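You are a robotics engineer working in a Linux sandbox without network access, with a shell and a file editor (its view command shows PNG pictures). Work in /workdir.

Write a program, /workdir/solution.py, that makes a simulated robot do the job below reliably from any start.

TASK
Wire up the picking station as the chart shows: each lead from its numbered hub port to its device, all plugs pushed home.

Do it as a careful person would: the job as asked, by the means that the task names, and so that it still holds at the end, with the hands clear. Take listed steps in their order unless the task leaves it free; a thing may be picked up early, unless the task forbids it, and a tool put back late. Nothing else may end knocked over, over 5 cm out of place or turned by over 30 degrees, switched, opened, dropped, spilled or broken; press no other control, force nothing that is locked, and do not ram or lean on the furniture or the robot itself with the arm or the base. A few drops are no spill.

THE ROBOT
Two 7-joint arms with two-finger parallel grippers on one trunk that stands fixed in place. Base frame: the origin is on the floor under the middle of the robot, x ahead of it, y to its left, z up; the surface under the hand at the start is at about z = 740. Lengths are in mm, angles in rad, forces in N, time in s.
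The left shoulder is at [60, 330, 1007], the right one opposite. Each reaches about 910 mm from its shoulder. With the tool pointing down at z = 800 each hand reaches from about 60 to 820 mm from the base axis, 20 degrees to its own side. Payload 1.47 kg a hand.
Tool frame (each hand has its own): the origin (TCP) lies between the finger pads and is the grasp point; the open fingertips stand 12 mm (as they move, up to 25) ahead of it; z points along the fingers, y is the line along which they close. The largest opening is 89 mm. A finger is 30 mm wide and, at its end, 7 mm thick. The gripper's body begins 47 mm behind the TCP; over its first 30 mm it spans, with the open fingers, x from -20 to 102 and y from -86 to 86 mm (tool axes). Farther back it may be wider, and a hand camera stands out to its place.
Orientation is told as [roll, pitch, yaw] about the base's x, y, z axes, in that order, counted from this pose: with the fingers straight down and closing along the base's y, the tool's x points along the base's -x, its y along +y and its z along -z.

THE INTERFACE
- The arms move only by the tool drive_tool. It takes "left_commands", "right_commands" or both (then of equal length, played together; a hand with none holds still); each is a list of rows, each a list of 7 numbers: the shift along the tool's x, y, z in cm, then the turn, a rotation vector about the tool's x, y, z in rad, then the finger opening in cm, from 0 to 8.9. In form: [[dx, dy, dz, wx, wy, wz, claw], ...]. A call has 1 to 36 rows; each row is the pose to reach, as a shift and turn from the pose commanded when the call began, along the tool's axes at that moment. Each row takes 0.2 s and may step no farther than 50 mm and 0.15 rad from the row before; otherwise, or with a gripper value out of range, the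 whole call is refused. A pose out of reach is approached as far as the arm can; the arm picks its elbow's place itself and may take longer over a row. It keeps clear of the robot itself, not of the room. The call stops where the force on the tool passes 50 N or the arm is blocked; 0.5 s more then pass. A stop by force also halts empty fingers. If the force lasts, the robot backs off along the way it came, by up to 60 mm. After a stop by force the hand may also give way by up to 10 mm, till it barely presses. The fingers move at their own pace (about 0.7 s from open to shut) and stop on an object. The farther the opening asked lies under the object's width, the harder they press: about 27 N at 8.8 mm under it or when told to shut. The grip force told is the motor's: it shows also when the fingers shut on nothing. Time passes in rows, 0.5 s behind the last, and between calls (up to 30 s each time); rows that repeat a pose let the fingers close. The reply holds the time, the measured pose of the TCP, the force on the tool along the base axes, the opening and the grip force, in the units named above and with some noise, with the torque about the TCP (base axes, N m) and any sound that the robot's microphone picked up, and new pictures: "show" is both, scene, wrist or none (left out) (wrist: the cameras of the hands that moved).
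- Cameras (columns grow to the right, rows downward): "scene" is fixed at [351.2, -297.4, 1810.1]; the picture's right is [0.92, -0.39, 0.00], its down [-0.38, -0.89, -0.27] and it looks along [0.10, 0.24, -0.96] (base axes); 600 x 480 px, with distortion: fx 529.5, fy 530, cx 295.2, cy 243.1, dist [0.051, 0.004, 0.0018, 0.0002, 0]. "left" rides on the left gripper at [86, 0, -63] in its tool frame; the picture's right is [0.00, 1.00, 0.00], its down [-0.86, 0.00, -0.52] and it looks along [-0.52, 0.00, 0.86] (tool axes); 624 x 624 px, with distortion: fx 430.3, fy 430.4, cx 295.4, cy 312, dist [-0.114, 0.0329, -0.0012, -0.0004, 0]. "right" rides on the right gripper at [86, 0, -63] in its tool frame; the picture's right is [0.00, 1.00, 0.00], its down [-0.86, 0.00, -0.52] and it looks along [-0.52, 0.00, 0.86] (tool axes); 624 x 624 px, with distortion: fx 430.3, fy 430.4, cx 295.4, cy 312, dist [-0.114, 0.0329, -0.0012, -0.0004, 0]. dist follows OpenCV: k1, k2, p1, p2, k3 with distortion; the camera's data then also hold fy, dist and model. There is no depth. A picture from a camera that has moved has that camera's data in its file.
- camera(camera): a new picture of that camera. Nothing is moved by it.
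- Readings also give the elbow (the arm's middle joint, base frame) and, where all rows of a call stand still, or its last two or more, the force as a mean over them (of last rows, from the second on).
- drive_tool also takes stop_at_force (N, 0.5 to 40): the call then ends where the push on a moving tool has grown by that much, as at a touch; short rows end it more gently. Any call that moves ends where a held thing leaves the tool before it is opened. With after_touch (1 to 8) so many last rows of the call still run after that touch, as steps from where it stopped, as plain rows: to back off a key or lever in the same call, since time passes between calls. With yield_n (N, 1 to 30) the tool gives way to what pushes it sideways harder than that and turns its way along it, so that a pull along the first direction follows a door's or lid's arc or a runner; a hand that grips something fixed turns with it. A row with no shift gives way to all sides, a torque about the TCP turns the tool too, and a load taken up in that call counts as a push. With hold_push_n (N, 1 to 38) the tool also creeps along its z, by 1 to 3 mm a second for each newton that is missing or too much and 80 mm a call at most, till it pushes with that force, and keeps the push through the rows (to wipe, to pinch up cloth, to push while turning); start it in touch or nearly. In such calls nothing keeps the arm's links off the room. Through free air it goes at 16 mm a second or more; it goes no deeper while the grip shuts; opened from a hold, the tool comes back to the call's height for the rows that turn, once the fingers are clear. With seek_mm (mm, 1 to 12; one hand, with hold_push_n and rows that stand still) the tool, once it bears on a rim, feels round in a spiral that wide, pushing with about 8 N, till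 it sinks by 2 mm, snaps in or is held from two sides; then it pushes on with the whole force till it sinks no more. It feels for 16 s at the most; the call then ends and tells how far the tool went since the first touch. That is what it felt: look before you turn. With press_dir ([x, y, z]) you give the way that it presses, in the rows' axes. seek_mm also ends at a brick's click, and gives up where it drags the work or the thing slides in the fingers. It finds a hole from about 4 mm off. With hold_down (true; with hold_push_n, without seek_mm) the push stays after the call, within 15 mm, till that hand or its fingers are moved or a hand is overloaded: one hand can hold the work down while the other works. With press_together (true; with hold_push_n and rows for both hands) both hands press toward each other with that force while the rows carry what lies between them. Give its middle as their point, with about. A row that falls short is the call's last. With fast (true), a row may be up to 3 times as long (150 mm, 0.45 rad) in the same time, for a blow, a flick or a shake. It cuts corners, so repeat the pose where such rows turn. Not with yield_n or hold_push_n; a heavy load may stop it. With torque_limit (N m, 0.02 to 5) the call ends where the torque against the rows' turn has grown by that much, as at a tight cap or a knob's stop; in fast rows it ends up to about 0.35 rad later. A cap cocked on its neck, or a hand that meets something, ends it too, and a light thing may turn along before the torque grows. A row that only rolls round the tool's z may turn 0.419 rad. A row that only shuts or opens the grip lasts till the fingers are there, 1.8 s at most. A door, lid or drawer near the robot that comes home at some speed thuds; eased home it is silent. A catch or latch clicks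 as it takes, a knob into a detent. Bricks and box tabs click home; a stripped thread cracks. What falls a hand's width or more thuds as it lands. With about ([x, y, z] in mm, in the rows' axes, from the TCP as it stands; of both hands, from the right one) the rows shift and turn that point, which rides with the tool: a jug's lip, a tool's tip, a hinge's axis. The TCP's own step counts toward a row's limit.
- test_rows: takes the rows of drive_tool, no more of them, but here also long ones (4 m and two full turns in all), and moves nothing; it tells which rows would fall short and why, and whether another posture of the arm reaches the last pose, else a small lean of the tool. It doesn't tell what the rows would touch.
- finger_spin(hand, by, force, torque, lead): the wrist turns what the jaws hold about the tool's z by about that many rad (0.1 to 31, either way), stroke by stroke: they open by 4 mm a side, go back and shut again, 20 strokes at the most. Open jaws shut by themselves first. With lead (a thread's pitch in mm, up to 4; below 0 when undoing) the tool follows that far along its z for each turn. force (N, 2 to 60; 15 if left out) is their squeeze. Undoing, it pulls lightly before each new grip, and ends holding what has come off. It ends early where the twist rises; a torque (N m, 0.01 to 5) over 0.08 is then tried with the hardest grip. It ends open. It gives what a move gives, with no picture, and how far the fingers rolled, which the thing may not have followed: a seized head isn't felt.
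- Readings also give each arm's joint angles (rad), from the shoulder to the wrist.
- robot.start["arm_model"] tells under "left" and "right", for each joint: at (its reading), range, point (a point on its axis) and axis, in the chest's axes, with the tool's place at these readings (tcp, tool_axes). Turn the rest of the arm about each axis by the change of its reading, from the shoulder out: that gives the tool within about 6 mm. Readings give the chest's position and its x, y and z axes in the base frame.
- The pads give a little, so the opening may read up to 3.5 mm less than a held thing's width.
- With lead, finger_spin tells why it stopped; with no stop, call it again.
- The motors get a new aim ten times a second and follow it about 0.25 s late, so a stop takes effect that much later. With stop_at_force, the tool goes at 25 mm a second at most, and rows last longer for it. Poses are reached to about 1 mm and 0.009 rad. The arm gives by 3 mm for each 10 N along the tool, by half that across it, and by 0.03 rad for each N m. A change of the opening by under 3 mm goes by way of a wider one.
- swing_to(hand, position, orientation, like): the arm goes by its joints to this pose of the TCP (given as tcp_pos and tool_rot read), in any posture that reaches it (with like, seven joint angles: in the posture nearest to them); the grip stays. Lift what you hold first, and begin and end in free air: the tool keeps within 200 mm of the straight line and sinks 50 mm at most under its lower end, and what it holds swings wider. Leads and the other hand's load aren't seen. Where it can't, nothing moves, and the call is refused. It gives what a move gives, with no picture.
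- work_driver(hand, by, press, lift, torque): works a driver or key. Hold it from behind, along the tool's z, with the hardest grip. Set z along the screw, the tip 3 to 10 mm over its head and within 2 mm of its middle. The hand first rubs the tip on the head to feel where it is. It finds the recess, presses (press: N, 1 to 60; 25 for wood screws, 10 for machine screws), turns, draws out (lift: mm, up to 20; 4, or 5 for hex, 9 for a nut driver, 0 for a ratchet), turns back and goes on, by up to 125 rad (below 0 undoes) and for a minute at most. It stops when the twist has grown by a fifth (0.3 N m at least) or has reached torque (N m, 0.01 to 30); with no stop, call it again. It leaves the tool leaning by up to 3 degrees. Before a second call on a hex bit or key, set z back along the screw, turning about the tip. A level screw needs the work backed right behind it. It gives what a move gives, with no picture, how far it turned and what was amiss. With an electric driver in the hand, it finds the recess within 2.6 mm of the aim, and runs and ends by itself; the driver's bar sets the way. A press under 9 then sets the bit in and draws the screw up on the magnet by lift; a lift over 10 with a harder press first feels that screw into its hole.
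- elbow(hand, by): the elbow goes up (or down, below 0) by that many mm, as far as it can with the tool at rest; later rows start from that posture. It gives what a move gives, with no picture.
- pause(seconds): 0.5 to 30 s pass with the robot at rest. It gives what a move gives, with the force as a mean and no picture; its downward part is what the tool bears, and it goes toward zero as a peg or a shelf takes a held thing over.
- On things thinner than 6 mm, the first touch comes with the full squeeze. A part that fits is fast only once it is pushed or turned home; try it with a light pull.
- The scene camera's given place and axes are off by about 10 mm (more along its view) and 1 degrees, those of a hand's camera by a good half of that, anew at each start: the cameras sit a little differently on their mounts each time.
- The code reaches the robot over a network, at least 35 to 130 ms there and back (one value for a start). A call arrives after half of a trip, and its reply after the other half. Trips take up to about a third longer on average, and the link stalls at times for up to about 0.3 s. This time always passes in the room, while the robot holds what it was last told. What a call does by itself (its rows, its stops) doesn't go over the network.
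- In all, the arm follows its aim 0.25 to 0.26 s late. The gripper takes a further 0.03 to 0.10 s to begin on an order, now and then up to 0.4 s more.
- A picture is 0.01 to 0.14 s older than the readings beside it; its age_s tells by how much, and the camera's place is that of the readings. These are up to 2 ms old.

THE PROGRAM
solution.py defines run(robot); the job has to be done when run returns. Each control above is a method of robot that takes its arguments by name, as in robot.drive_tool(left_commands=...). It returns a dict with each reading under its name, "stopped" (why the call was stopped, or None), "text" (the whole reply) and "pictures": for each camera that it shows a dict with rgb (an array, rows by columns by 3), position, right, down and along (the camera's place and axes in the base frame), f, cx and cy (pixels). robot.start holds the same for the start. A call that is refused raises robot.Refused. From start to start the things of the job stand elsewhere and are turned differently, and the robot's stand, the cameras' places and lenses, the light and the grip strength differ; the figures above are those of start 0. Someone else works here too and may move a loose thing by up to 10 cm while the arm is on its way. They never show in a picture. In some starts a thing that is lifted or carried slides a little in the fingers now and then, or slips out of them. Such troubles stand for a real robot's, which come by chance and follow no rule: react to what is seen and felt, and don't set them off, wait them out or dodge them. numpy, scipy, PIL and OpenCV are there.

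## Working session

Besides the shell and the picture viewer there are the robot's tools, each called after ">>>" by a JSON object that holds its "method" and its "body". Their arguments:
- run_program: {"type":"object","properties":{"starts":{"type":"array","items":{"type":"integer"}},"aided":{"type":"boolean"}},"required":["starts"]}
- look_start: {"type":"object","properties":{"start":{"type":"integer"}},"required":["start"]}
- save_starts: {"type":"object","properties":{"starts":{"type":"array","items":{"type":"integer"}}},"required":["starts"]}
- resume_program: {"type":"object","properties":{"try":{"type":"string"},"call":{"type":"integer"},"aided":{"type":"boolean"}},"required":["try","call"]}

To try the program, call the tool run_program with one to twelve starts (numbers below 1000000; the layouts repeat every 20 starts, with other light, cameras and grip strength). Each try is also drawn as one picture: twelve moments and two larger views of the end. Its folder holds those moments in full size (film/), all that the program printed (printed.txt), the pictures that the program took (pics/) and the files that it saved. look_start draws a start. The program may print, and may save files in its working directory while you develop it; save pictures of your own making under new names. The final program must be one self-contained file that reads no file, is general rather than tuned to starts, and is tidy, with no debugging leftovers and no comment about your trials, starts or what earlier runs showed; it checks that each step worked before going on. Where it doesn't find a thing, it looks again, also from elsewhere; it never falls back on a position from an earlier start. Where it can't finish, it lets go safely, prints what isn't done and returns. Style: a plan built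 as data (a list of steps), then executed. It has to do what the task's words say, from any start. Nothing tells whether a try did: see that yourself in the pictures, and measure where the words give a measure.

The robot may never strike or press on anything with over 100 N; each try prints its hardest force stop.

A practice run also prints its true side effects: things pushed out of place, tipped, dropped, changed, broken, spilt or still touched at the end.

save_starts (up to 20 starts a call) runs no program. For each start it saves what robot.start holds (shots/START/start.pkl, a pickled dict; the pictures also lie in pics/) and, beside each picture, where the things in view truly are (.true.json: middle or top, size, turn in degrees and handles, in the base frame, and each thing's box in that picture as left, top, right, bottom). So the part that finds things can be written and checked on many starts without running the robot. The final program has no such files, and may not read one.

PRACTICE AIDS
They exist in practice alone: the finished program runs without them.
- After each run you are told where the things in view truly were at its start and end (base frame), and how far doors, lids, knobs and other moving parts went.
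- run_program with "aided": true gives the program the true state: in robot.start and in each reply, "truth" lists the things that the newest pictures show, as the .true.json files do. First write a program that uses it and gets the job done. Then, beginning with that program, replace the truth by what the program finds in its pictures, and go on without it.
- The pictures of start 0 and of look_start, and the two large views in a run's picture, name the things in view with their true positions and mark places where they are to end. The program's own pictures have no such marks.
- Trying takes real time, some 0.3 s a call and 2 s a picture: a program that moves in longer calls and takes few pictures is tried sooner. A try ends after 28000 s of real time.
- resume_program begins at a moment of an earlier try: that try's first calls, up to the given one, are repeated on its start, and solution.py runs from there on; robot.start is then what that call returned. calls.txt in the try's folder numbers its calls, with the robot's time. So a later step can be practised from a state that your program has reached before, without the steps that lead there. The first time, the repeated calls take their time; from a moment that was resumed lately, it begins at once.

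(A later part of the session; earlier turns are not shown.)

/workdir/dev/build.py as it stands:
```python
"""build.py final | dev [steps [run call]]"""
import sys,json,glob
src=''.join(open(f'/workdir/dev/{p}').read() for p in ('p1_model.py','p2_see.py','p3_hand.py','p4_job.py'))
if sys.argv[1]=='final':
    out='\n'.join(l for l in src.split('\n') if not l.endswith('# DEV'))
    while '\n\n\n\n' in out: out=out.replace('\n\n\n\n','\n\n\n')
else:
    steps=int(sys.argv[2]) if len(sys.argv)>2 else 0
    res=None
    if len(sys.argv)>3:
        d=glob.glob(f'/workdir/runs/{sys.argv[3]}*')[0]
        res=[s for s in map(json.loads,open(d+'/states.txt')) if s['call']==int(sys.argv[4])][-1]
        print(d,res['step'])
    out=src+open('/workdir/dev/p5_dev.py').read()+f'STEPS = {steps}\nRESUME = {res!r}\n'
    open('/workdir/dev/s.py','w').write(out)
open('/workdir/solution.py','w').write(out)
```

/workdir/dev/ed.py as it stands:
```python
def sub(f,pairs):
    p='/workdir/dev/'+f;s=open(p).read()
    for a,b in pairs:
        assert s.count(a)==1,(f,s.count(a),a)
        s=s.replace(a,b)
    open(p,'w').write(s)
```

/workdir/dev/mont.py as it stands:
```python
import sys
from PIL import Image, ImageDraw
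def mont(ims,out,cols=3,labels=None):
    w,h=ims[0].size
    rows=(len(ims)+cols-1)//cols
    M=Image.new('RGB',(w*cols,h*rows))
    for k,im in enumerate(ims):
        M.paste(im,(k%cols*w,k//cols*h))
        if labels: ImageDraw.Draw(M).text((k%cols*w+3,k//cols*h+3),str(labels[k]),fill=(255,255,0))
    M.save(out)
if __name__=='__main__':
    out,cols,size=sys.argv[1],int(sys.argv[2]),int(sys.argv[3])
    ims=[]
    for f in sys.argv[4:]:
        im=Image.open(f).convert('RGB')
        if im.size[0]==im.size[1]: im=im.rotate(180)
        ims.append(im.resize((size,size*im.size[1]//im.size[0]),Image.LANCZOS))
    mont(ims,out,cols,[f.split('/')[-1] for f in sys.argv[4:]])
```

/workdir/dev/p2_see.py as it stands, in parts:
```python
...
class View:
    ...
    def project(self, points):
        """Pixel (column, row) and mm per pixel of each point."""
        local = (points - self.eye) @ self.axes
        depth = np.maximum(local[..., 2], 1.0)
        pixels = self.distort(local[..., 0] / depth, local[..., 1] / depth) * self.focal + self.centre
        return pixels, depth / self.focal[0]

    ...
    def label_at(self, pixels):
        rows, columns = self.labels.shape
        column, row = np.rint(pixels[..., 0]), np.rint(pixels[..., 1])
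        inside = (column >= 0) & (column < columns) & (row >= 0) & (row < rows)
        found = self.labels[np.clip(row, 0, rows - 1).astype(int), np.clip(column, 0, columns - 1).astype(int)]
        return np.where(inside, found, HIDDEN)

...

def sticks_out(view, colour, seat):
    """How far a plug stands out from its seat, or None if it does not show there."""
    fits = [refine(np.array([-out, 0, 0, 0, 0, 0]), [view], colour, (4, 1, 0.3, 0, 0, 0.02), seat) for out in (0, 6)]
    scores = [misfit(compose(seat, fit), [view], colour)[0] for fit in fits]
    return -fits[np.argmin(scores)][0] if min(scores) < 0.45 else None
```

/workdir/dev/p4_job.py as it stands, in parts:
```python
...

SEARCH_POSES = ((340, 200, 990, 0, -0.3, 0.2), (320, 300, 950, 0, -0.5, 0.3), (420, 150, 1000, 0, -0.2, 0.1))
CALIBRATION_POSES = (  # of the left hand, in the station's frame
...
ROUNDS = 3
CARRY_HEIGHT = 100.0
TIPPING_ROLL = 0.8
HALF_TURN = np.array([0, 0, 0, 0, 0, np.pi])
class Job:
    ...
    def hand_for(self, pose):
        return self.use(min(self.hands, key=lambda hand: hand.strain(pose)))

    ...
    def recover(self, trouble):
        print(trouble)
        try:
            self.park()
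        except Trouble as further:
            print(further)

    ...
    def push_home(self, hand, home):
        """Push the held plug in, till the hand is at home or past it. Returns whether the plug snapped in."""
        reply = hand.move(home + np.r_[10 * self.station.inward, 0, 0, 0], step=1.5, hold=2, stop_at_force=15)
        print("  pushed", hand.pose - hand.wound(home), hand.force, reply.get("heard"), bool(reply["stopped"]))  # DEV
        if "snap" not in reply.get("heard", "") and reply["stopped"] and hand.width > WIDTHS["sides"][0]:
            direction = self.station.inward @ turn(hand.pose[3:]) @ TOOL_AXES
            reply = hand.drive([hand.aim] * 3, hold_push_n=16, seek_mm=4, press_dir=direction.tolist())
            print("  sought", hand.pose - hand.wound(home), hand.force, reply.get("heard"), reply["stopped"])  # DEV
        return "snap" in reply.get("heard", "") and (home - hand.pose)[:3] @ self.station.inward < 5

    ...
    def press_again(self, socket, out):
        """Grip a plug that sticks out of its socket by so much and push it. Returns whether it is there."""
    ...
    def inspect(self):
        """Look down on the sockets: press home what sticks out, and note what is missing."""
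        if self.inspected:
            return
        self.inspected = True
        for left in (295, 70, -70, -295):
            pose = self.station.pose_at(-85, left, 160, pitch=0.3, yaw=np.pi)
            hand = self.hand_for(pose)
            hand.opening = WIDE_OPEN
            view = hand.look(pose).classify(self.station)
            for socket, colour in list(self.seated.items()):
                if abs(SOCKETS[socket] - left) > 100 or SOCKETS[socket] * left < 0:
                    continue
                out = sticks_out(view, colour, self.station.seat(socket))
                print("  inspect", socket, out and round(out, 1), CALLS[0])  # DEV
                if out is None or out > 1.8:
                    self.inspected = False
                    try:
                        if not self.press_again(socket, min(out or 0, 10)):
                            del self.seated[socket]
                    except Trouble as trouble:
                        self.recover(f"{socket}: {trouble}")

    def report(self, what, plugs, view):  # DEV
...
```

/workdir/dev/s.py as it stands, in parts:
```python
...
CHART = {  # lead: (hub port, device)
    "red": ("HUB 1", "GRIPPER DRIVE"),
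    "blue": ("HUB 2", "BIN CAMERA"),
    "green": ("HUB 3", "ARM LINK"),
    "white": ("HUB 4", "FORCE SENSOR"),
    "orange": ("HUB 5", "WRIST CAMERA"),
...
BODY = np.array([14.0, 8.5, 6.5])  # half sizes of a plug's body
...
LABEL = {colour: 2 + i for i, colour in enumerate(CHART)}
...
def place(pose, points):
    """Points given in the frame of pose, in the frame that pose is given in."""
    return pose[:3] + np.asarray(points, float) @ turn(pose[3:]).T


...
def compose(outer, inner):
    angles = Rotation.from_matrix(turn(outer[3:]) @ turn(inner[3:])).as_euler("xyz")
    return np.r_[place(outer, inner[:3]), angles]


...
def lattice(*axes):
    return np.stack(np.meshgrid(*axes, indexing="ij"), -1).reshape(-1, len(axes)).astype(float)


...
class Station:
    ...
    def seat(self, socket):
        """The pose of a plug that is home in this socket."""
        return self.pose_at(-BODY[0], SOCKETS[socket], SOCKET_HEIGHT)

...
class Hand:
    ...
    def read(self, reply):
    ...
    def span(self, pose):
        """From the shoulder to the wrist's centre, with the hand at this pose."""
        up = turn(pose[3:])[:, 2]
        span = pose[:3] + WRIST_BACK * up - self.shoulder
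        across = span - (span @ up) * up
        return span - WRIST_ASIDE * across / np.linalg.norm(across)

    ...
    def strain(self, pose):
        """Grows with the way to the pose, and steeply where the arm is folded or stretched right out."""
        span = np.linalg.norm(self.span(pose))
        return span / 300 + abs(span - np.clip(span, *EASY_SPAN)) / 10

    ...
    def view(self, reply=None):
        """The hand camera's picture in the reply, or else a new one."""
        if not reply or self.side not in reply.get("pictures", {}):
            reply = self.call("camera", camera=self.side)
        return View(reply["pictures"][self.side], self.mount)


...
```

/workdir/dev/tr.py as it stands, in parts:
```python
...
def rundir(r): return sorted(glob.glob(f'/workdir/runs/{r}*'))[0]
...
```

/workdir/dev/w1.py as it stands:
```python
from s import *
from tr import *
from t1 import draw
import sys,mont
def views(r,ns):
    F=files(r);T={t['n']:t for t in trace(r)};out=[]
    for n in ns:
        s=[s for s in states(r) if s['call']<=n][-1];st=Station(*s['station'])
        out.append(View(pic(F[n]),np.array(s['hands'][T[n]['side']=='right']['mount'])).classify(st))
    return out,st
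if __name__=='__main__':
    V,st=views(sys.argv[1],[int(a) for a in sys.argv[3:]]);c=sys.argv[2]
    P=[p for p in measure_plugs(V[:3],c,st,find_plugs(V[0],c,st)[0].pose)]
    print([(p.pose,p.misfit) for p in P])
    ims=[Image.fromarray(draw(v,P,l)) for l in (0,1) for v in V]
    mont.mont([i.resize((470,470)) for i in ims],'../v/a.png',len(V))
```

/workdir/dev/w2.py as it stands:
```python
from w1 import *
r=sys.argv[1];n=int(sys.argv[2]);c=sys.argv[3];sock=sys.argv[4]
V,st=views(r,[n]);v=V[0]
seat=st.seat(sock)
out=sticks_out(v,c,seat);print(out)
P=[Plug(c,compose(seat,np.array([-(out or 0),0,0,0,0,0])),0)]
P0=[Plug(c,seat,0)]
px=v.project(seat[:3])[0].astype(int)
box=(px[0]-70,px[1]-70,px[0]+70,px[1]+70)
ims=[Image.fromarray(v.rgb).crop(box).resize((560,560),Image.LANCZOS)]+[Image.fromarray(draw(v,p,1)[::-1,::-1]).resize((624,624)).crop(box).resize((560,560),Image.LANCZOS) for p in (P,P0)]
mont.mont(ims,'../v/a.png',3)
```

View /workdir/v/a.png

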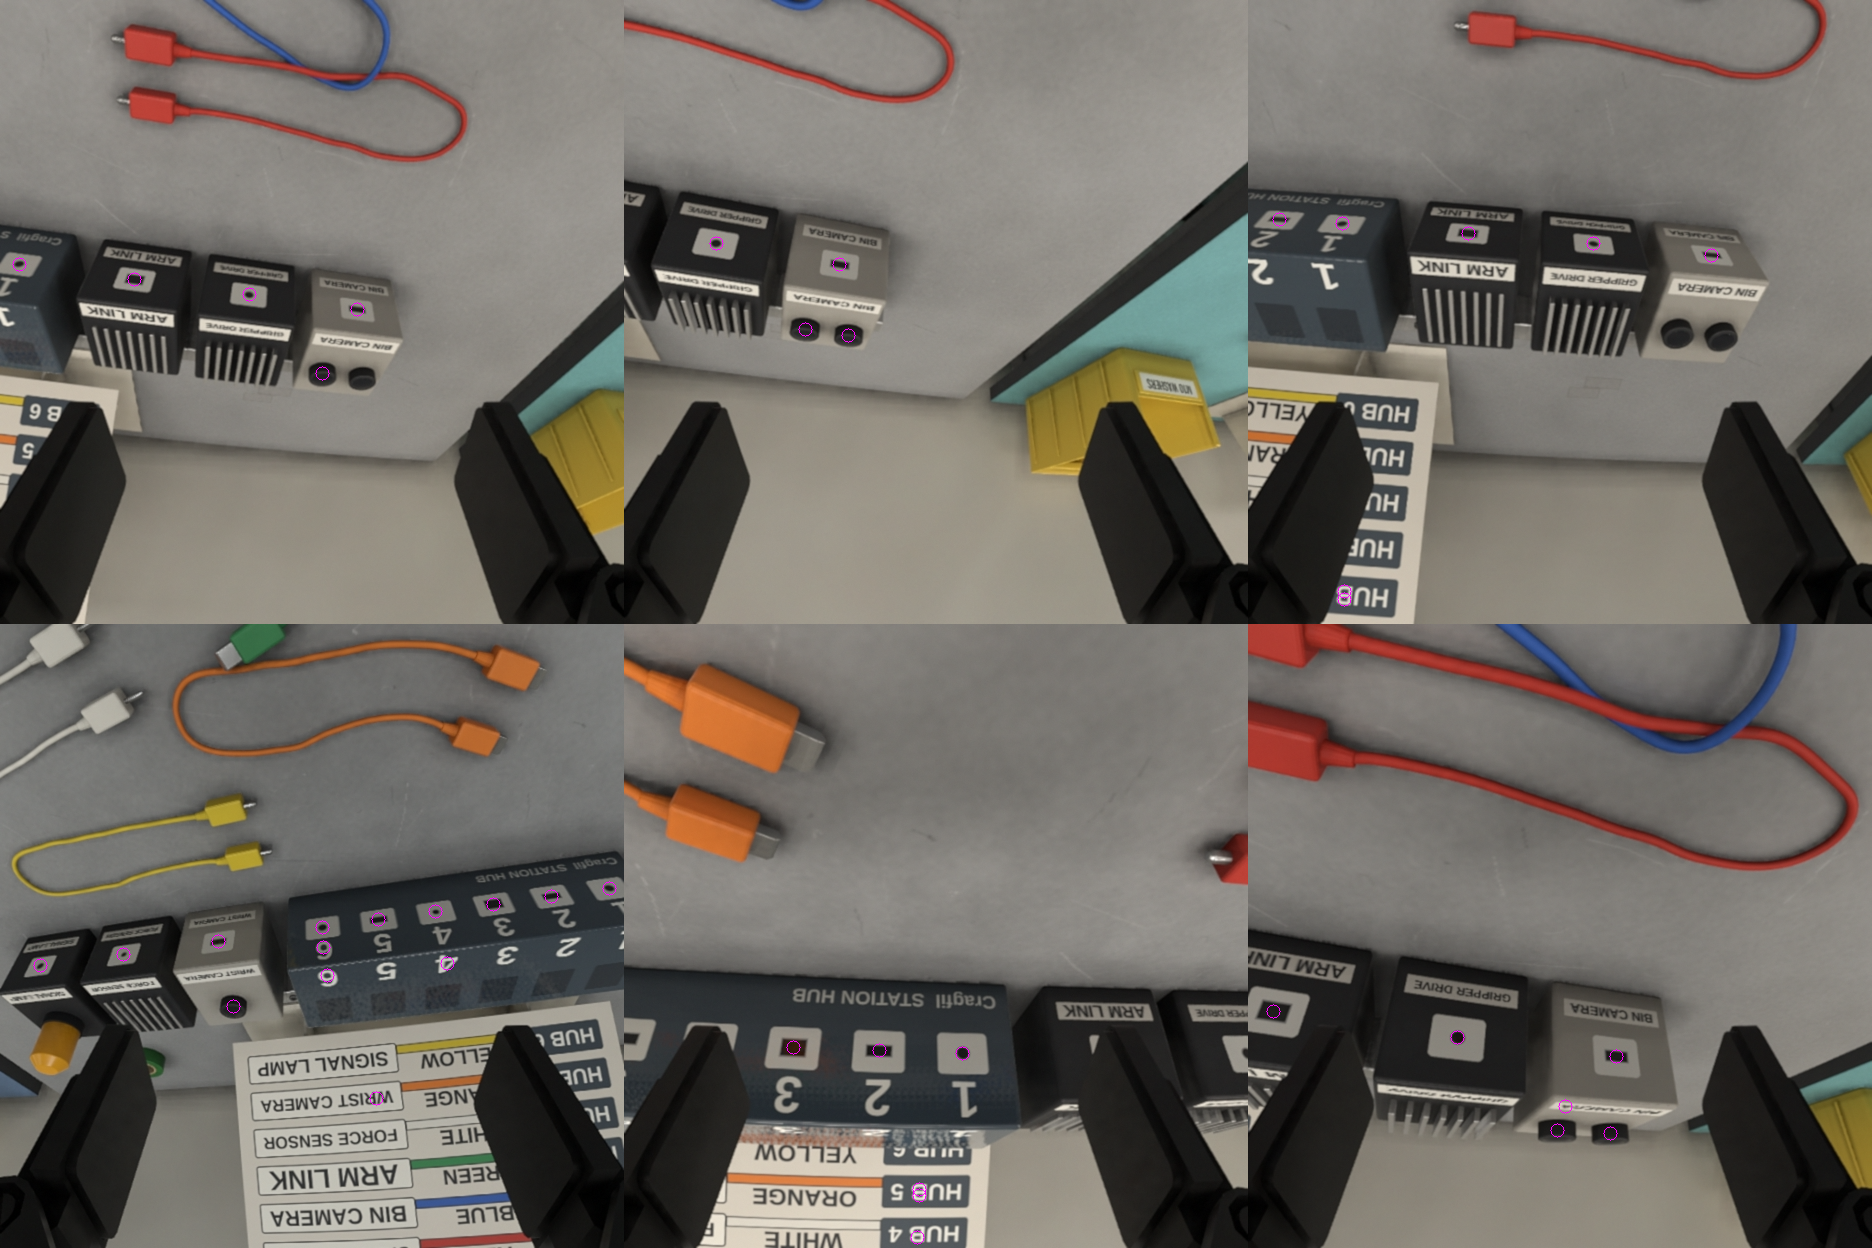

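```bash
cd /workdir/dev; python3 - <<'E'
from ed import sub
s=open('p2_see.py').read()
i=s.index('def sticks_out')
s=s[:i]+'''def sticks_out(view, colour, seat):
    """How far a plug stands out from its seat, going by its rear edge; None if it does not show there."""
    outs = np.arange(-3, 12, 0.25)
    rear = lattice(-BODY[0] - outs, (-7, -6, 6, 7), [BODY[2] - 0.4])

    def own(ahead):
        labels = view.label_at(view.project(place(seat, rear + [ahead, 0, 0]))[0])
        return (labels == LABEL[colour]).reshape(len(outs), -1).mean(1)

    edge = np.mean([own(step) - own(-step) for step in (0.25, 0.75, 1.5, 3)], 0)
    return outs[edge.argmax()] if edge.max() > 0.4 else None


'''
open('p2_see.py','w').write(s)
sub('p4_job.py',[
("SEARCH_POSES = ((340, 200, 990, 0, -0.3, 0.2), (320, 300, 950, 0, -0.5, 0.3), (420, 150, 1000, 0, -0.2, 0.1))",
 "SEARCH_POSES = ((330, 70, 1020, 0, -0.3, 0), (280, 160, 1020, 0, -0.4, 0), (430, 120, 1000, 0, -0.3, 0))"),
("min(self.hands, key=lambda hand: hand.strain(pose))","min(self.hands, key=lambda hand: np.linalg.norm(hand.span(pose)))"),
("CARRY_HEIGHT = 100.0","CARRY_HEIGHT = 100.0\nPUSH = 18.0"),
("step=1.5, hold=2, stop_at_force=15)\n        print(\"  pushed\"","step=1.5, hold=2, stop_at_force=PUSH)\n        print(\"  pushed\""),
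("hold_push_n=16","hold_push_n=PUSH"),
("step=1.5, hold=2, stop_at_force=15)\n        print(\"  pressed","step=1.5, hold=2, stop_at_force=PUSH)\n        print(\"  pressed"),
("""                if out is None or out > 1.8:
                    self.inspected = False
                    try:
                        if not self.press_again(socket, min(out or 0, 10)):
                            del self.seated[socket]
                    except Trouble as trouble:
                        self.recover(f"{socket}: {trouble}")
""","""                try:
                    if (out is None or out > 2) and not self.press_again(socket, out or 0):
                        del self.seated[socket]
                except Trouble as trouble:
                    self.inspected = False
                    self.recover(f"{socket}: {trouble}")
"""),
])
E
python3 build.py dev; cat > w4.py <<'E'
from w1 import *
r=sys.argv[1]
COL={s:c for c in CHART for s in CHART[c]}
for l in open(rundir(r)+'/printed.txt'):
    if l.startswith('  inspect'):
        w=l.split();sock=' '.join(w[1:3]);n=int(w[-1])
        V,st=views(r,[n]);print(sock,w[3],sticks_out(V[0],COL[sock],st.seat(sock)),sticks_out(V[0],COL[sock],compose(st.seat(sock),np.array([4,0,0,0,0,0]))),end=' | ')
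E
python3 w4.py 012
```

```text
GRIPPER DRIVE 0.4 0.0 4.0 | ARM LINK 0.5 0.0 4.0 | BIN CAMERA 1.1 None None | HUB 1 0.7 0.5 4.5 | HUB 3 -0.1 0.0 4.0 | HUB 2 0.3 -0.25 3.75 | HUB 6 -0.0 0.0 4.0 | HUB 5 0.7 -0.25 3.75 | HUB 4 4.2 0.0 4.0 | SIGNAL LAMP -0.5 -0.5 3.5 | WRIST CAMERA -0.3 None None | FORCE SENSOR -0.3 -1.0 3.0 | GRIPPER DRIVE 0.3 0.0 4.0 | ARM LINK 0.4 0.0 4.0 | BIN CAMERA 1.0 None None | HUB 1 0.8 0.5 4.5 | HUB 3 0.0 0.0 4.0 | HUB 2 0.3 0.0 4.0 | HUB 6 0.1 0.0 4.0 | HUB 5 0.4 0.0 4.0 | HUB 4 4.0 -0.25 3.75 | SIGNAL LAMP -1.0 -1.0 3.0 | WRIST CAMERA -0.6 None None | FORCE SENSOR -0.6 -1.25 2.75 | GRIPPER DRIVE 0.3 0.0 4.0 | ARM LINK 0.4 0.25 4.25 | BIN CAMERA 1.1 None None | HUB 1 0.6 0.0 4.0 | HUB 3 -0.1 -0.25 3.75 | HUB 2 0.3 -0.25 3.75 | HUB 6 -0.1 -0.25 3.75 | HUB 5 0.4 0.0 4.0 | HUB 4 4.3 0.0 4.0 | SIGNAL LAMP -0.8 -0.75 3.25 | WRIST CAMERA -0.3 None None | FORCE SENSOR -0.1 -0.75 3.25 | 
```

```bash
cd /workdir/dev; python3 w2.py 012 283 blue "BIN CAMERA"; cp ../v/a.png ../v/b.png; python3 w2.py 012 293 orange "WRIST CAMERA"; python3 -c "
from PIL import Image
import mont
mont.mont([Image.open('../v/b.png'),Image.open('../v/a.png')],'../v/a.png',1)"
```

```text
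None
None
```

View /workdir/v/a.png

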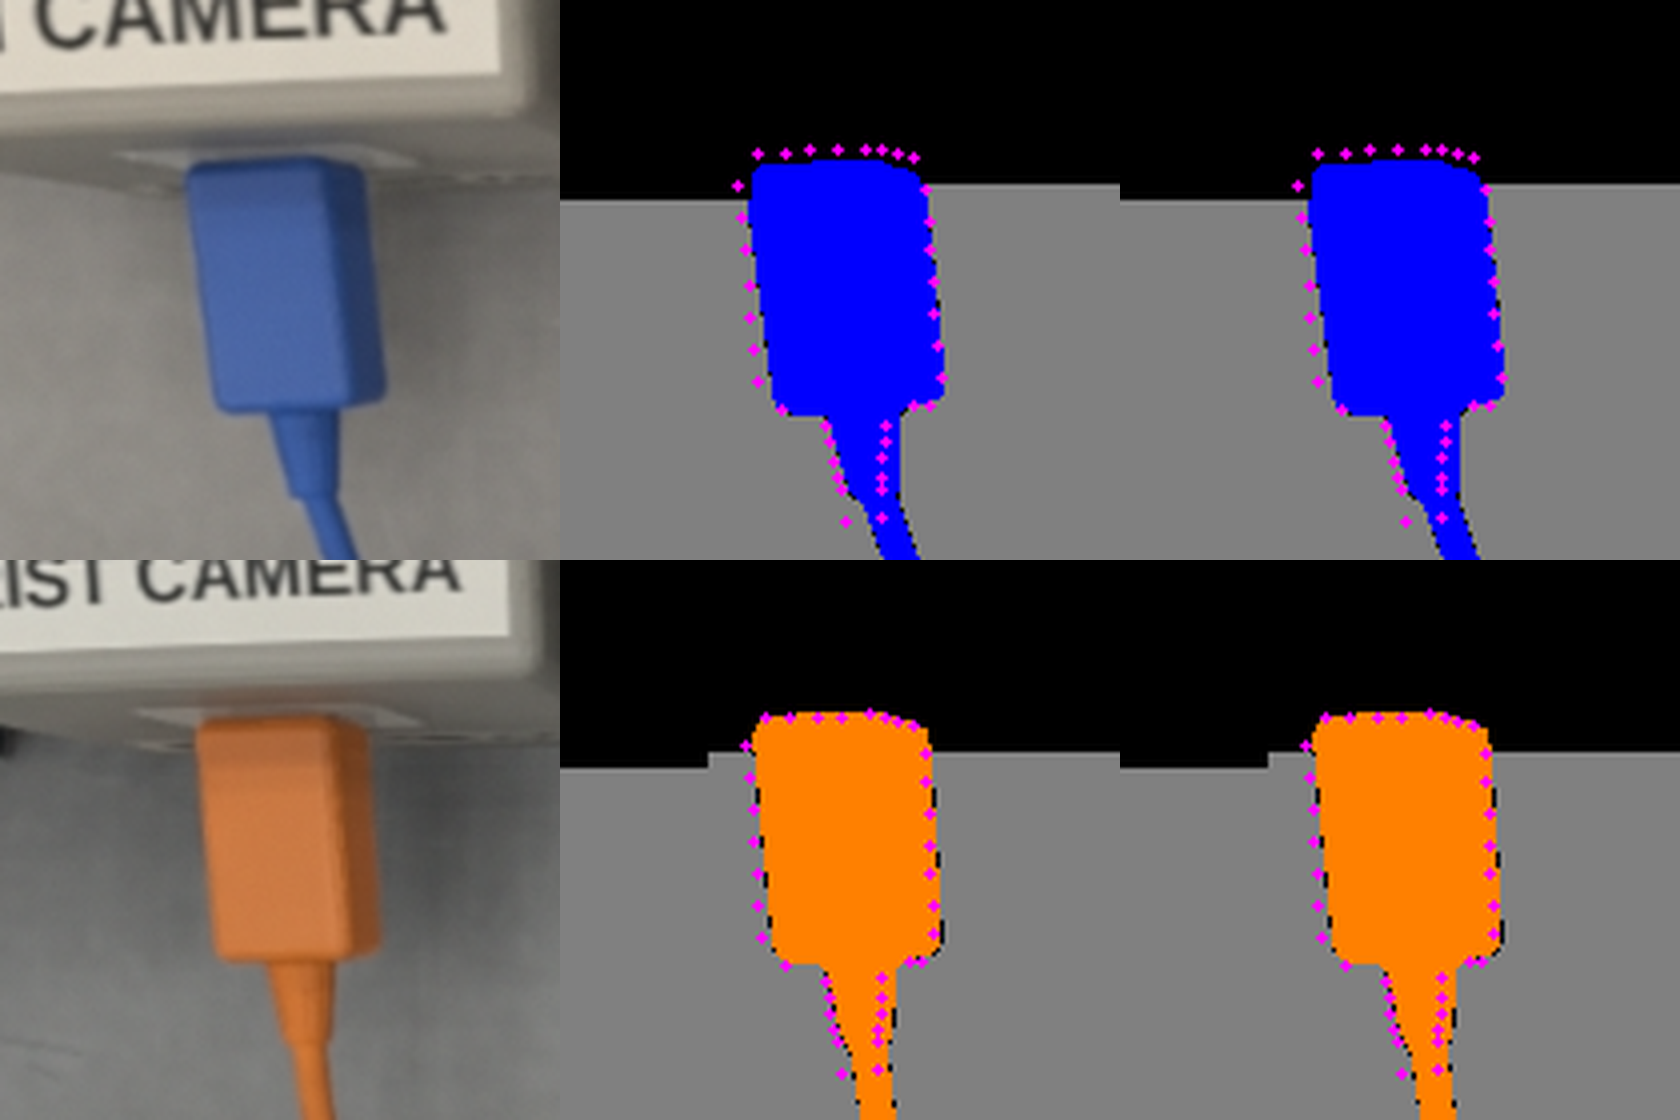

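```bash
cd /workdir/dev; python3 - <<'E'
from ed import sub
sub('p2_see.py',[
("(-7, -6, 6, 7), [BODY[2] - 0.4])","np.arange(-12, 13), [BODY[2] - 0.4])"),
("    def own(ahead):","    def width(ahead):"),
("reshape(len(outs), -1).mean(1)\n\n    edge = np.mean([own(step) - own(-step) for step in (0.25, 0.75, 1.5, 3)], 0)\n    return outs[edge.argmax()] if edge.max() > 0.4 else None",
 "reshape(len(outs), -1).sum(1)\n\n    drop = np.mean([width(step) - width(-step) for step in (0.25, 0.75, 1.5, 3)], 0)\n    return outs[drop.argmax()] if drop.max() > 5 else None"),
])
E
python3 build.py dev; python3 w4.py 012
```

```text
GRIPPER DRIVE 0.4 0.25 4.25 | ARM LINK 0.5 0.0 4.0 | BIN CAMERA 1.1 0.5 4.5 | HUB 1 0.7 0.5 4.5 | HUB 3 -0.1 -0.25 3.75 | HUB 2 0.3 0.25 4.25 | HUB 6 -0.0 0.0 4.0 | HUB 5 0.7 0.5 4.5 | HUB 4 4.2 0.0 4.0 | SIGNAL LAMP -0.5 -0.75 3.25 | WRIST CAMERA -0.3 -0.25 3.75 | FORCE SENSOR -0.3 -1.0 3.0 | GRIPPER DRIVE 0.3 0.0 4.0 | ARM LINK 0.4 0.25 4.25 | BIN CAMERA 1.0 0.25 4.25 | HUB 1 0.8 0.5 4.5 | HUB 3 0.0 0.0 4.0 | HUB 2 0.3 0.25 4.25 | HUB 6 0.1 0.25 4.25 | HUB 5 0.4 0.25 4.25 | HUB 4 4.0 0.25 4.25 | SIGNAL LAMP -1.0 -1.25 2.75 | WRIST CAMERA -0.6 -0.75 3.25 | FORCE SENSOR -0.6 -1.25 2.75 | GRIPPER DRIVE 0.3 0.0 4.0 | ARM LINK 0.4 0.25 4.25 | BIN CAMERA 1.1 0.25 4.25 | HUB 1 0.6 0.0 4.0 | HUB 3 -0.1 -0.25 3.75 | HUB 2 0.3 -0.25 3.75 | HUB 6 -0.1 0.0 4.0 | HUB 5 0.4 0.0 4.0 | HUB 4 4.3 0.0 4.0 | SIGNAL LAMP -0.8 -1.0 3.0 | WRIST CAMERA -0.3 -0.5 3.5 | FORCE SENSOR -0.1 -0.75 3.25 | 
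```

>>> {"method": "run_program", "body": {"starts": [23,25,30,38]}}

```text
start 23: the program ran to its end; ended at 993 s after 454 calls; force stops 0; side effects: none; picture: runs/013_start23/film.png
truly, at the start (base frame, mm): blue lead middle [436.0, 347.0, 744.0]; blue plug middle [364.0, 250.0, 747.0], turned 152.0 degrees; blue plug middle [405.0, 230.0, 746.0], turned 156.0 degrees; red lead middle [489.0, 405.0, 742.0]; red plug middle [499.0, 282.0, 746.0], turned -164.0 degrees; red plug middle [541.0, 299.0, 746.0], turned -163.0 degrees; green lead middle [360.0, 182.0, 742.0]; green plug middle [331.0, 63.0, 746.0], turned 177.0 degrees; green plug middle [375.0, 61.0, 746.0], turned 177.0 degrees; orange lead middle [504.0, 26.0, 742.0]; orange plug middle [534.0, 142.0, 746.0], turned -25.0 degrees; orange plug middle [574.0, 124.0, 746.0], turned -25.0 degrees; white lead middle [393.0, -187.0, 742.0]; white plug middle [346.0, -73.0, 746.0], turned 12.0 degrees; white plug middle [389.0, -63.0, 746.0], turned 12.0 degrees; yellow lead middle [430.0, -295.0, 743.0]
truly, at the end (base frame, mm): blue lead middle [501.0, 277.0, 768.0]; blue plug middle [580.0, 119.0, 785.0], turned -90.0 degrees; blue plug middle [580.0, 435.0, 785.0], turned -90.0 degrees; red lead middle [471.0, 256.0, 760.0]; red plug middle [580.0, 166.0, 785.0], turned -92.0 degrees; red plug middle [581.0, 345.0, 785.0], turned -90.0 degrees; green lead middle [446.0, 192.0, 764.0]; green plug middle [582.0, 74.0, 785.0], turned 88.0 degrees; green plug middle [372.0, 363.0, 750.0], turned 101.0 degrees; orange lead middle [489.0, -93.0, 768.0]; orange plug middle [580.0, -19.0, 785.0], turned -89.0 degrees; orange plug middle [580.0, -155.0, 785.0],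 turned -91.0 degrees; white lead middle [485.0, -108.0, 777.0]; white plug middle [583.0, 27.0, 785.0], turned -90.0 degrees; white plug middle [583.0, -245.0, 785.0], turned -90.0 degrees; yellow lead middle [488.0, -202.0, 762.0]
y; short by 32.0 mm and 0.0 rad)"]
  swing left [361.6  327.3  843.1    0.67  -0.06   4.98] [ 0.73 -1.12 -1.18  3.16 -1.94  0.83  3.05]
   ! 445 ["left hand out of reach, approached as far as the arm can: row 1 (row 1: the arm would meet the robot's body; short by 38.0 mm and 0.0 rad)"]
the left hand did not get to [ 361.6   327.3  1000.      0.67   -0.06    4.98]: None
  inspect HUB 3 None 445
   ! 446 ["left hand out of reach, approached as far as the arm can: row 1 (row 1: the arm would meet the robot's body; short by 33.0 mm and 0.0 rad)"]
HUB 3: the left hand did not get to [569.99  73.09 830.66   0.     0.17   3.14]: None
   ! 447 ["left hand out of reach, approached as far as the arm can: row 1 (row 1: the arm would meet the robot's body; short by 17.0 mm and 0.0 rad)"]
   ! 448 ["left hand out of reach, approached as far as the arm can: row 1 (row 1: the arm would meet the robot's body; short by 31.0 mm and 0.0 rad)"]
  swing left [361.6  327.4  843.1    0.67  -0.06   4.98] [ 0.73 -1.12 -1.18  3.16 -1.94  0.83  3.05]
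   ! 449 ["left hand out of reach, approached as far as the arm can: row 1 (row 1: the arm would meet the robot's body; short by 38.0 mm and 0.0 rad)"]
the left hand did not get to [ 361.6   327.4  1000.      0.67   -0.06    4.98]: None
   ! 450 ["left hand out of reach, approached as far as the arm can: row 1 (row 1: the arm would meet the robot's body; short by 33.0 mm and 0.0 rad)"]
  swing left [361.6  327.4  843.1    0.67  -0.06   4.98] [ 0.73 -1.12 -1.18  3.16 -1.94  0.83  3.05]
   ! 451 ["left hand out of reach, approached as far as the arm can: row 1 (row 1: the arm would meet the robot's body; short by 39.0 mm and 0.0 rad)"]
Stopped: the left hand did not get to [ 361.6   327.4  1000.      0.67   -0.06    4.98]: None
   ! 452 ["left hand out of reach, approached as far as the arm can: row 1 (row 1: the arm would meet the robot's body; short by 17.0 mm and 0.0 rad)"]
   ! 453 ["left hand out of reach, approached as far as the arm can: row 1 (row 1: the arm would meet the robot's body; short by 31.0 mm and 0.0 rad)"]
  swing left [361.6  327.4  843.1    0.67  -0.06   4.98] [ 0.73 -1.12 -1.18  3.16 -1.94  0.83  3.05]
   ! 454 ["left hand out of reach, approached as far as the arm can: row 1 (row 1: the arm would meet the robot's body; short by 39.0 mm and 0.0 rad)"]
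the left hand did not get to [ 361.6   327.4  1000.      0.67   -0.06    4.98]: None
== end () call 454 t 993.0
Not done: the green lead is not plugged into ARM LINK

start 25: the program ran to its end; ended at 1012 s after 455 calls; force stops 0; side effects: none; picture: runs/013_start25/film.png
truly, at the start (base frame, mm): blue lead middle [365.0, 232.0, 743.0]; blue plug middle [318.0, 119.0, 746.0], turned 169.0 degrees; blue plug middle [361.0, 114.0, 746.0], turned 172.0 degrees; red lead middle [417.0, 298.0, 743.0]; red plug middle [435.0, 179.0, 747.0], turned -162.0 degrees; red plug middle [454.0, 186.0, 746.0], turned -170.0 degrees; green lead middle [323.0, 16.0, 742.0]; green plug middle [313.0, -105.0, 746.0], turned -178.0 degrees; green plug middle [344.0, -104.0, 746.0], turned 174.0 degrees; orange lead middle [422.0, -56.0, 742.0]; orange plug middle [460.0, 59.0, 746.0], turned -29.0 degrees; orange plug middle [498.0, 37.0, 746.0], turned -29.0 degrees; white lead middle [346.0, -362.0, 742.0]; white plug middle [293.0, -250.0, 746.0], turned 15.0 degrees; white plug middle [335.0, -239.0, 746.0], turned 15.0 degrees; yellow lead middle [505.0, -426.0, 742.0]
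truly, at the end (base frame, mm): blue lead middle [502.0, 235.0, 780.0]; blue plug middle [525.0, 48.0, 751.0], turned -136.0 degrees; red lead middle [442.0, 185.0, 781.0]; red plug middle [531.0, 65.0, 785.0], turned 90.0 degrees; green lead middle [423.0, 68.0, 766.0]; green plug middle [533.0, -27.0, 785.0], turned -90.0 degrees; green plug middle [531.0, 155.0, 785.0], turned -91.0 degrees; orange lead middle [435.0, -192.0, 766.0]; orange plug middle [531.0, -119.0, 785.0], turned -90.0 degrees; orange plug middle [531.0, -255.0, 785.0], turned -90.0 degrees; white lead middle [436.0, -211.0, 770.0]; white plug middle [533.0, -73.0, 785.0], turned -90.0 degrees; white plug middle [533.0, -345.0, 785.0], turned -90.0 degrees; yellow lead middle [436.0, -299.0, 767.0]; yellow plug middle [531.0, -165.0, 785.0], turned -90.0 degrees; yellow plug middle [531.0, -435.0, 785.0], turned -90.0 degrees
0.5 -0.1 -0.4] snap True
== inspect () call 392 t 884.2
  inspect GRIPPER DRIVE None 393
  pressed again GRIPPER DRIVE False [-1.74 -1.32  0.06  0.    0.   -0.  ] [ 0.21 -0.07 -0.09]
  inspect ARM LINK 1.0 398
  inspect BIN CAMERA 0.2 398
  inspect HUB 1 None 399
  pressed again HUB 1 False [ 0.15  1.58  0.36  0.   -0.    0.  ] [-0.35 -0.07  0.13]
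  inspect HUB 3 0.2 404
  inspect HUB 2 0.0 404
  inspect HUB 6 -0.8 406
  inspect HUB 5 -0.8 406
  inspect HUB 4 -0.8 406
  inspect SIGNAL LAMP -0.8 407
  inspect WRIST CAMERA -0.8 407
  inspect FORCE SENSOR -0.5 407
== wire ('red',) call 407 t 911.1
  overview #409 re[-140.4, 311.7, 6.5]r0.00p0.00h-121m0.13
  close #412 re[-140.3, 312.2, 6.5]r0.00p0.00h-122m0.10
  grip HUB 1 left sides (-6.5, 0) 27.0 [407.46 266.74 767.64   0.     0.     1.01] 0.92 2.47 True
  gripped [-0.66  0.36  0.66  0.   -0.    0.  ] 17.1 [0.24 0.21 0.25]
  in hand 417 [ -6.52 -21.64  -0.     3.14] [ 0.77 -0.03 -0.6  -0.02] perp 0.1 [0.07] [0.05]
  in hand 420 [ -6.52 -21.64  -0.     3.14] [0.43 0.09 0.08 0.02] perp 0.4 [0.46] [0.41]
   heard 421 snap
  pushed [ 1.35  0.87 -0.1  -0.01 -0.01  0.  ] [-0.5 -0.7 -0.7] snap True
  overview #424 re[-82.9, 319.7, 6.5]r0.00p0.00h49m0.17
  close #427 re[-82.8, 319.7, 6.5]r0.00p0.00h47m0.16
  grip GRIPPER DRIVE left sides (-6.5, 0) 27.0 [454.29 261.39 770.1    0.     0.17  -2.32] 12.99 14.33 True
  gripped [-0.09 -0.19  0.1   0.    0.    0.  ] 17.3 [ 0.   -0.06  0.07]
  in hand 433 [ -6.56 -25.04   0.17   3.14] [ 0.57  0.22 -0.75 -0.02] perp -0.1 [0.15] [0.1]
  in hand 436 [ -6.56 -25.04   0.17   3.14] [ 1.17  0.25 -1.76 -0.02] perp -0.4 [0.4] [0.32]
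   heard 437 snap
  pushed [-0.67  0.62 -0.1  -0.   -0.    0.  ] [-1.2  0.2 -0.1] snap True
   heard 439 pop
== wire ('yellow',) call 439 t 982.5
== inspect () call 439 t 982.5
  inspect ARM LINK 0.8 440
  inspect BIN CAMERA None 440
   heard 441 pop
  pressed again BIN CAMERA False [ 0.61 -0.16  0.36 -0.01  0.   -0.  ] [-0.06  0.03 -0.02]
  inspect GRIPPER DRIVE 0.2 445
  inspect HUB 3 0.5 446
  inspect HUB 2 None 446
  pressed again HUB 2 False [-0.03  1.94 -1.04  0.    0.    0.  ] [ 0.01 -0.17  0.07]
  inspect HUB 1 0.2 451
  inspect HUB 6 -0.8 453
  inspect HUB 5 -1.0 453
  inspect HUB 4 -0.5 453
  inspect SIGNAL LAMP -0.2 454
  inspect WRIST CAMERA -0.8 454
  inspect FORCE SENSOR -0.5 454
== park () call 454 t 1009.9
== end () call 455 t 1012.0
Not done: the blue lead is not plugged into HUB 2
Not done: the blue lead is not plugged into BIN CAMERA

start 30: the program ran to its end; ended at 1211 s after 479 calls; force stops 0; side effects: none; picture: runs/013_start30/film.png
truly, at the start (base frame, mm): blue lead middle [396.0, 282.0, 742.0]; blue plug middle [341.0, 175.0, 746.0], turned 163.0 degrees; blue plug middle [383.0, 162.0, 746.0], turned 163.0 degrees; red lead middle [515.0, 245.0, 742.0]; red plug middle [540.0, 127.0, 746.0], turned -158.0 degrees; red plug middle [580.0, 144.0, 746.0], turned -158.0 degrees; green lead middle [377.0, 55.0, 742.0]; green plug middle [347.0, -64.0, 746.0], turned 176.0 degrees; green plug middle [391.0, -67.0, 746.0], turned 176.0 degrees; orange lead middle [533.0, -97.0, 742.0]; orange plug middle [499.0, 19.0, 746.0], turned 6.0 degrees; orange plug middle [543.0, 23.0, 746.0], turned 6.0 degrees; white lead middle [376.0, -369.0, 742.0]; white plug middle [359.0, -247.0, 746.0], turned -2.0 degrees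; white plug middle [403.0, -249.0, 746.0], turned -2.0 degrees; yellow lead middle [546.0, -303.0, 742.0]
truly, at the end (base frame, mm): blue lead middle [552.0, 227.0, 785.0]; blue plug middle [580.0, 69.0, 785.0], turned -90.0 degrees; blue plug middle [580.0, 385.0, 785.0], turned 90.0 degrees; red lead middle [471.0, 200.0, 762.0]; red plug middle [581.0, 115.0, 785.0], turned -90.0 degrees; red plug middle [581.0, 295.0, 785.0], turned -90.0 degrees; green lead middle [477.0, 116.0, 766.0]; green plug middle [582.0, 23.0, 785.0], turned -90.0 degrees; green plug middle [582.0, 205.0, 785.0], turned -90.0 degrees; orange lead middle [485.0, -143.0, 766.0]; orange plug middle [580.0, -69.0, 785.0], turned -90.0 degrees; orange plug middle [580.0, -204.0, 785.0], turned -91.0 degrees; white lead middle [485.0, -159.0, 775.0]; white plug middle [583.0, -23.0, 785.0], turned -90.0 degrees; white plug middle [583.0, -295.0, 785.0], turned -90.0 degrees; yellow lead middle [488.0, -248.0, 763.0]
 185.53 843.51  -1.72   0.     1.51]: None
   ! 426 ['left hand out of reach, approached as far as the arm can: row 3 (row 3: joint 4 at its end (1 is at the shoulder); short by 14.0 mm and 0.087 rad)']
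  swing left [356.9  226.4  898.1   -1.51  -0.     1.7 ] [-1.84  0.24  2.98  3.16 -1.86  1.49  1.35]
   ! 427 ['left hand out of reach, approached as far as the arm can: row 1 (row 1: joint 3, 4 at its end (1 is at the shoulder); short by 31.0 mm and 0.0 rad)']
the left hand did not get to [ 356.9   226.4  1000.     -1.52   -0.      1.7 ]: None
  overview #428 bl[-224.3, 173.0, 6.5]r0.00p0.00h175m0.16
  close #431 bl[-224.7, 173.9, 6.5]r0.00p0.00h174m0.11
  grip BIN CAMERA left sides (-6.5, 0) 27.0 [372.82 173.47 767.92   0.     0.17   3.05] 1.67 5.68 False
blue lead: the left hand did not get to [369.45 173.8  787.63   0.     0.17   3.05]: None
  swing left [ 379.1   510.4  1078.5     0.      0.      3.14] [-2.27  0.83  2.24  2.05 -0.62  1.67  0.1 ]
  overview #436 bl[-224.1, 173.1, 6.5]r0.00p0.00h174m0.14
  close #439 bl[-224.8, 174.0, 6.5]r0.00p0.00h174m0.11
  grip BIN CAMERA right sides (-6.5, 0) 27.0 [376.46 173.23 767.44   0.     0.    -0.1 ] 1.73 5.73 False
  gripped [-0.06 -0.33  0.46  0.01  0.   -0.  ] 17.4 [-0.04  0.11  0.14]
  in hand 445 [ -6.47 -21.46  -0.    -3.14] [ 0.77 -0.1  -0.    0.03] perp 0.5 [0.1] [0.07]
  lay aside at [-234.85  144.05    6.5 ] 3.0445436537926667 0
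  overview #454 bl[-235.3, 142.3, 6.5]r0.00p0.00h177m0.16 bl[-220.7, 145.4, 6.5]r0.00p0.00h25m0.48
  close #457 bl[-234.7, 143.8, 6.5]r0.00p0.00h176m0.10
  grip BIN CAMERA left sides (-6.5, 0) 27.0 [366.33 138.47 769.76   0.2    0.    -0.06] 1.78 3.27 True
  gripped [ 1.77 -0.47  0.24  0.   -0.01 -0.01] 17.7 [0.11 0.12 0.2 ]
  in hand 464 [ -8.49 -24.03  -0.01  -3.14] [ 1.54 -0.49 -0.27 -0.04] perp 0.9 [0.28] [0.14]
  in hand 470 [ -8.49 -24.03  -0.01  -3.14] [-0.21  0.21  1.5   0.02] perp 0.9 [0.33] [0.32]
   heard 471 snap
  pushed [ 0.97 -0.15 -0.44  0.   -0.   -0.  ] [-1.3  0.   0.5] snap True
== inspect () call 473 t 1195.5
  inspect ARM LINK 0.0 474
  inspect GRIPPER DRIVE 0.0 474
  inspect BIN CAMERA 0.0 474
  inspect HUB 1 0.2 475
  inspect HUB 3 0.0 475
  inspect HUB 2 0.5 475
  inspect HUB 6 -0.8 477
  inspect HUB 5 -0.8 477
  inspect HUB 4 -0.8 477
  inspect SIGNAL LAMP -0.5 478
  inspect WRIST CAMERA -0.5 478
  inspect FORCE SENSOR -0.5 478
== wire ('red',) call 478 t 1208.1
== inspect () call 478 t 1208.1
== park () call 478 t 1208.1
== end () call 479 t 1210.5

start 38: the program ran to its end; ended at 69 s after 26 calls; force stops 0; side effects: none; picture: runs/013_start38/film.png
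truly, at the start (base frame, mm): blue lead middle [360.0, 263.0, 742.0]; blue plug middle [336.0, 144.0, 746.0], turned 179.0 degrees; blue plug middle [380.0, 144.0, 746.0], turned 179.0 degrees; red lead middle [558.0, 286.0, 742.0]; red plug middle [501.0, 184.0, 746.0], turned 152.0 degrees; red plug middle [540.0, 164.0, 746.0], turned 152.0 degrees; green lead middle [356.0, -43.0, 742.0]; green plug middle [379.0, -163.0, 746.0], turned -159.0 degrees; green plug middle [420.0, -148.0, 746.0], turned -159.0 degrees; orange lead middle [460.0, -45.0, 742.0]; orange plug middle [461.0, 76.0, 746.0], turned -11.0 degrees; orange plug middle [504.0, 67.0, 746.0], turned -11.0 degrees; white lead middle [443.0, -513.0, 742.0]; white plug middle [381.0, -407.0, 746.0], turned 20.0 degrees; white plug middle [422.0, -392.0, 746.0], turned 20.0 degrees; yellow lead middle [453.0, -434.0, 745.0]
truly, at the end (base frame, mm): blue lead middle [360.0, 263.0, 742.0]; blue plug middle [336.0, 144.0, 746.0], turned 179.0 degrees; blue plug middle [380.0, 144.0, 746.0], turned 179.0 degrees; red lead middle [558.0, 286.0, 742.0]; red plug middle [501.0, 184.0, 746.0], turned 152.0 degrees; red plug middle [540.0, 164.0, 746.0], turned 152.0 degrees; green lead middle [356.0, -43.0, 742.0]; green plug middle [379.0, -163.0, 746.0], turned -159.0 degrees; green plug middle [420.0, -148.0, 746.0], turned -159.0 degrees; orange lead middle [460.0, -45.0, 742.0]; orange plug middle [461.0, 76.0, 746.0], turned -11.0 degrees; orange plug middle [504.0, 67.0, 746.0], turned -11.0 degrees; white lead middle [443.0, -513.0, 742.0]; white plug middle [381.0, -407.0, 746.0], turned 20.0 degrees; white plug middle [422.0, -392.0, 746.0], turned 20.0 degrees; yellow lead middle [453.0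, -434.0, 745.0]
== find_station () call 0 t 0.0
station 6.994353532389416
== calibrate () call 0 t 0.0
  swing left [ 381.6   508.8  1080.3     0.      0.      3.14] [ 1.05 -0.99 -0.91  2.02 -0.75  1.8   0.23]
calibration [594.04 -99.82 739.9    0.     0.    -0.08] 0.34 [-2.36  2.54  0.8  -2.22 -0.85  6.46] [ 4.03  2.09 -7.51 -0.19 -0.55 -4.75] [3, 3, 3, 3, 6, 7, 6, 4, 4, 3, 3, 6, 5, 4]
calibration [594.05 -99.89 739.85   0.     0.    -0.18] 0.33 [-2.44  2.57  0.86 -2.12 -0.58  6.74] [ 4.19  1.73 -7.45 -1.82 -1.44 -4.48] [3, 3, 3, 3, 6, 7, 6, 4, 4, 3, 3, 6, 6, 5]
Stopped: the right hand did not get to [ 514.03 -199.87  784.85    0.      0.     -1.57]: None
  swing right [ 379.6  -510.7  1078.2    -0.01    0.     -3.14] [ 0.95 -0.91 -0.91  2.04 -0.68  1.72  0.15]
== end () call 26 t 69.3
Not done: the red lead is not plugged into HUB 1
Not done: the red lead is not plugged into GRIPPER DRIVE
Not done: the blue lead is not plugged into HUB 2
Not done: the blue lead is not plugged into BIN CAMERA
Not done: the green lead is not plugged into HUB 3
Not done: the green lead is not plugged into ARM LINK
Not done: the white lead is not plugged into HUB 4
Not done: the white lead is not plugged into FORCE SENSOR
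Not done: the orange lead is not plugged into HUB 5
Not done: the orange lead is not plugged into WRIST CAMERA
Not done: the yellow lead is not plugged into HUB 6
Not done: the yellow lead is not plugged into SIGNAL LAMP
```

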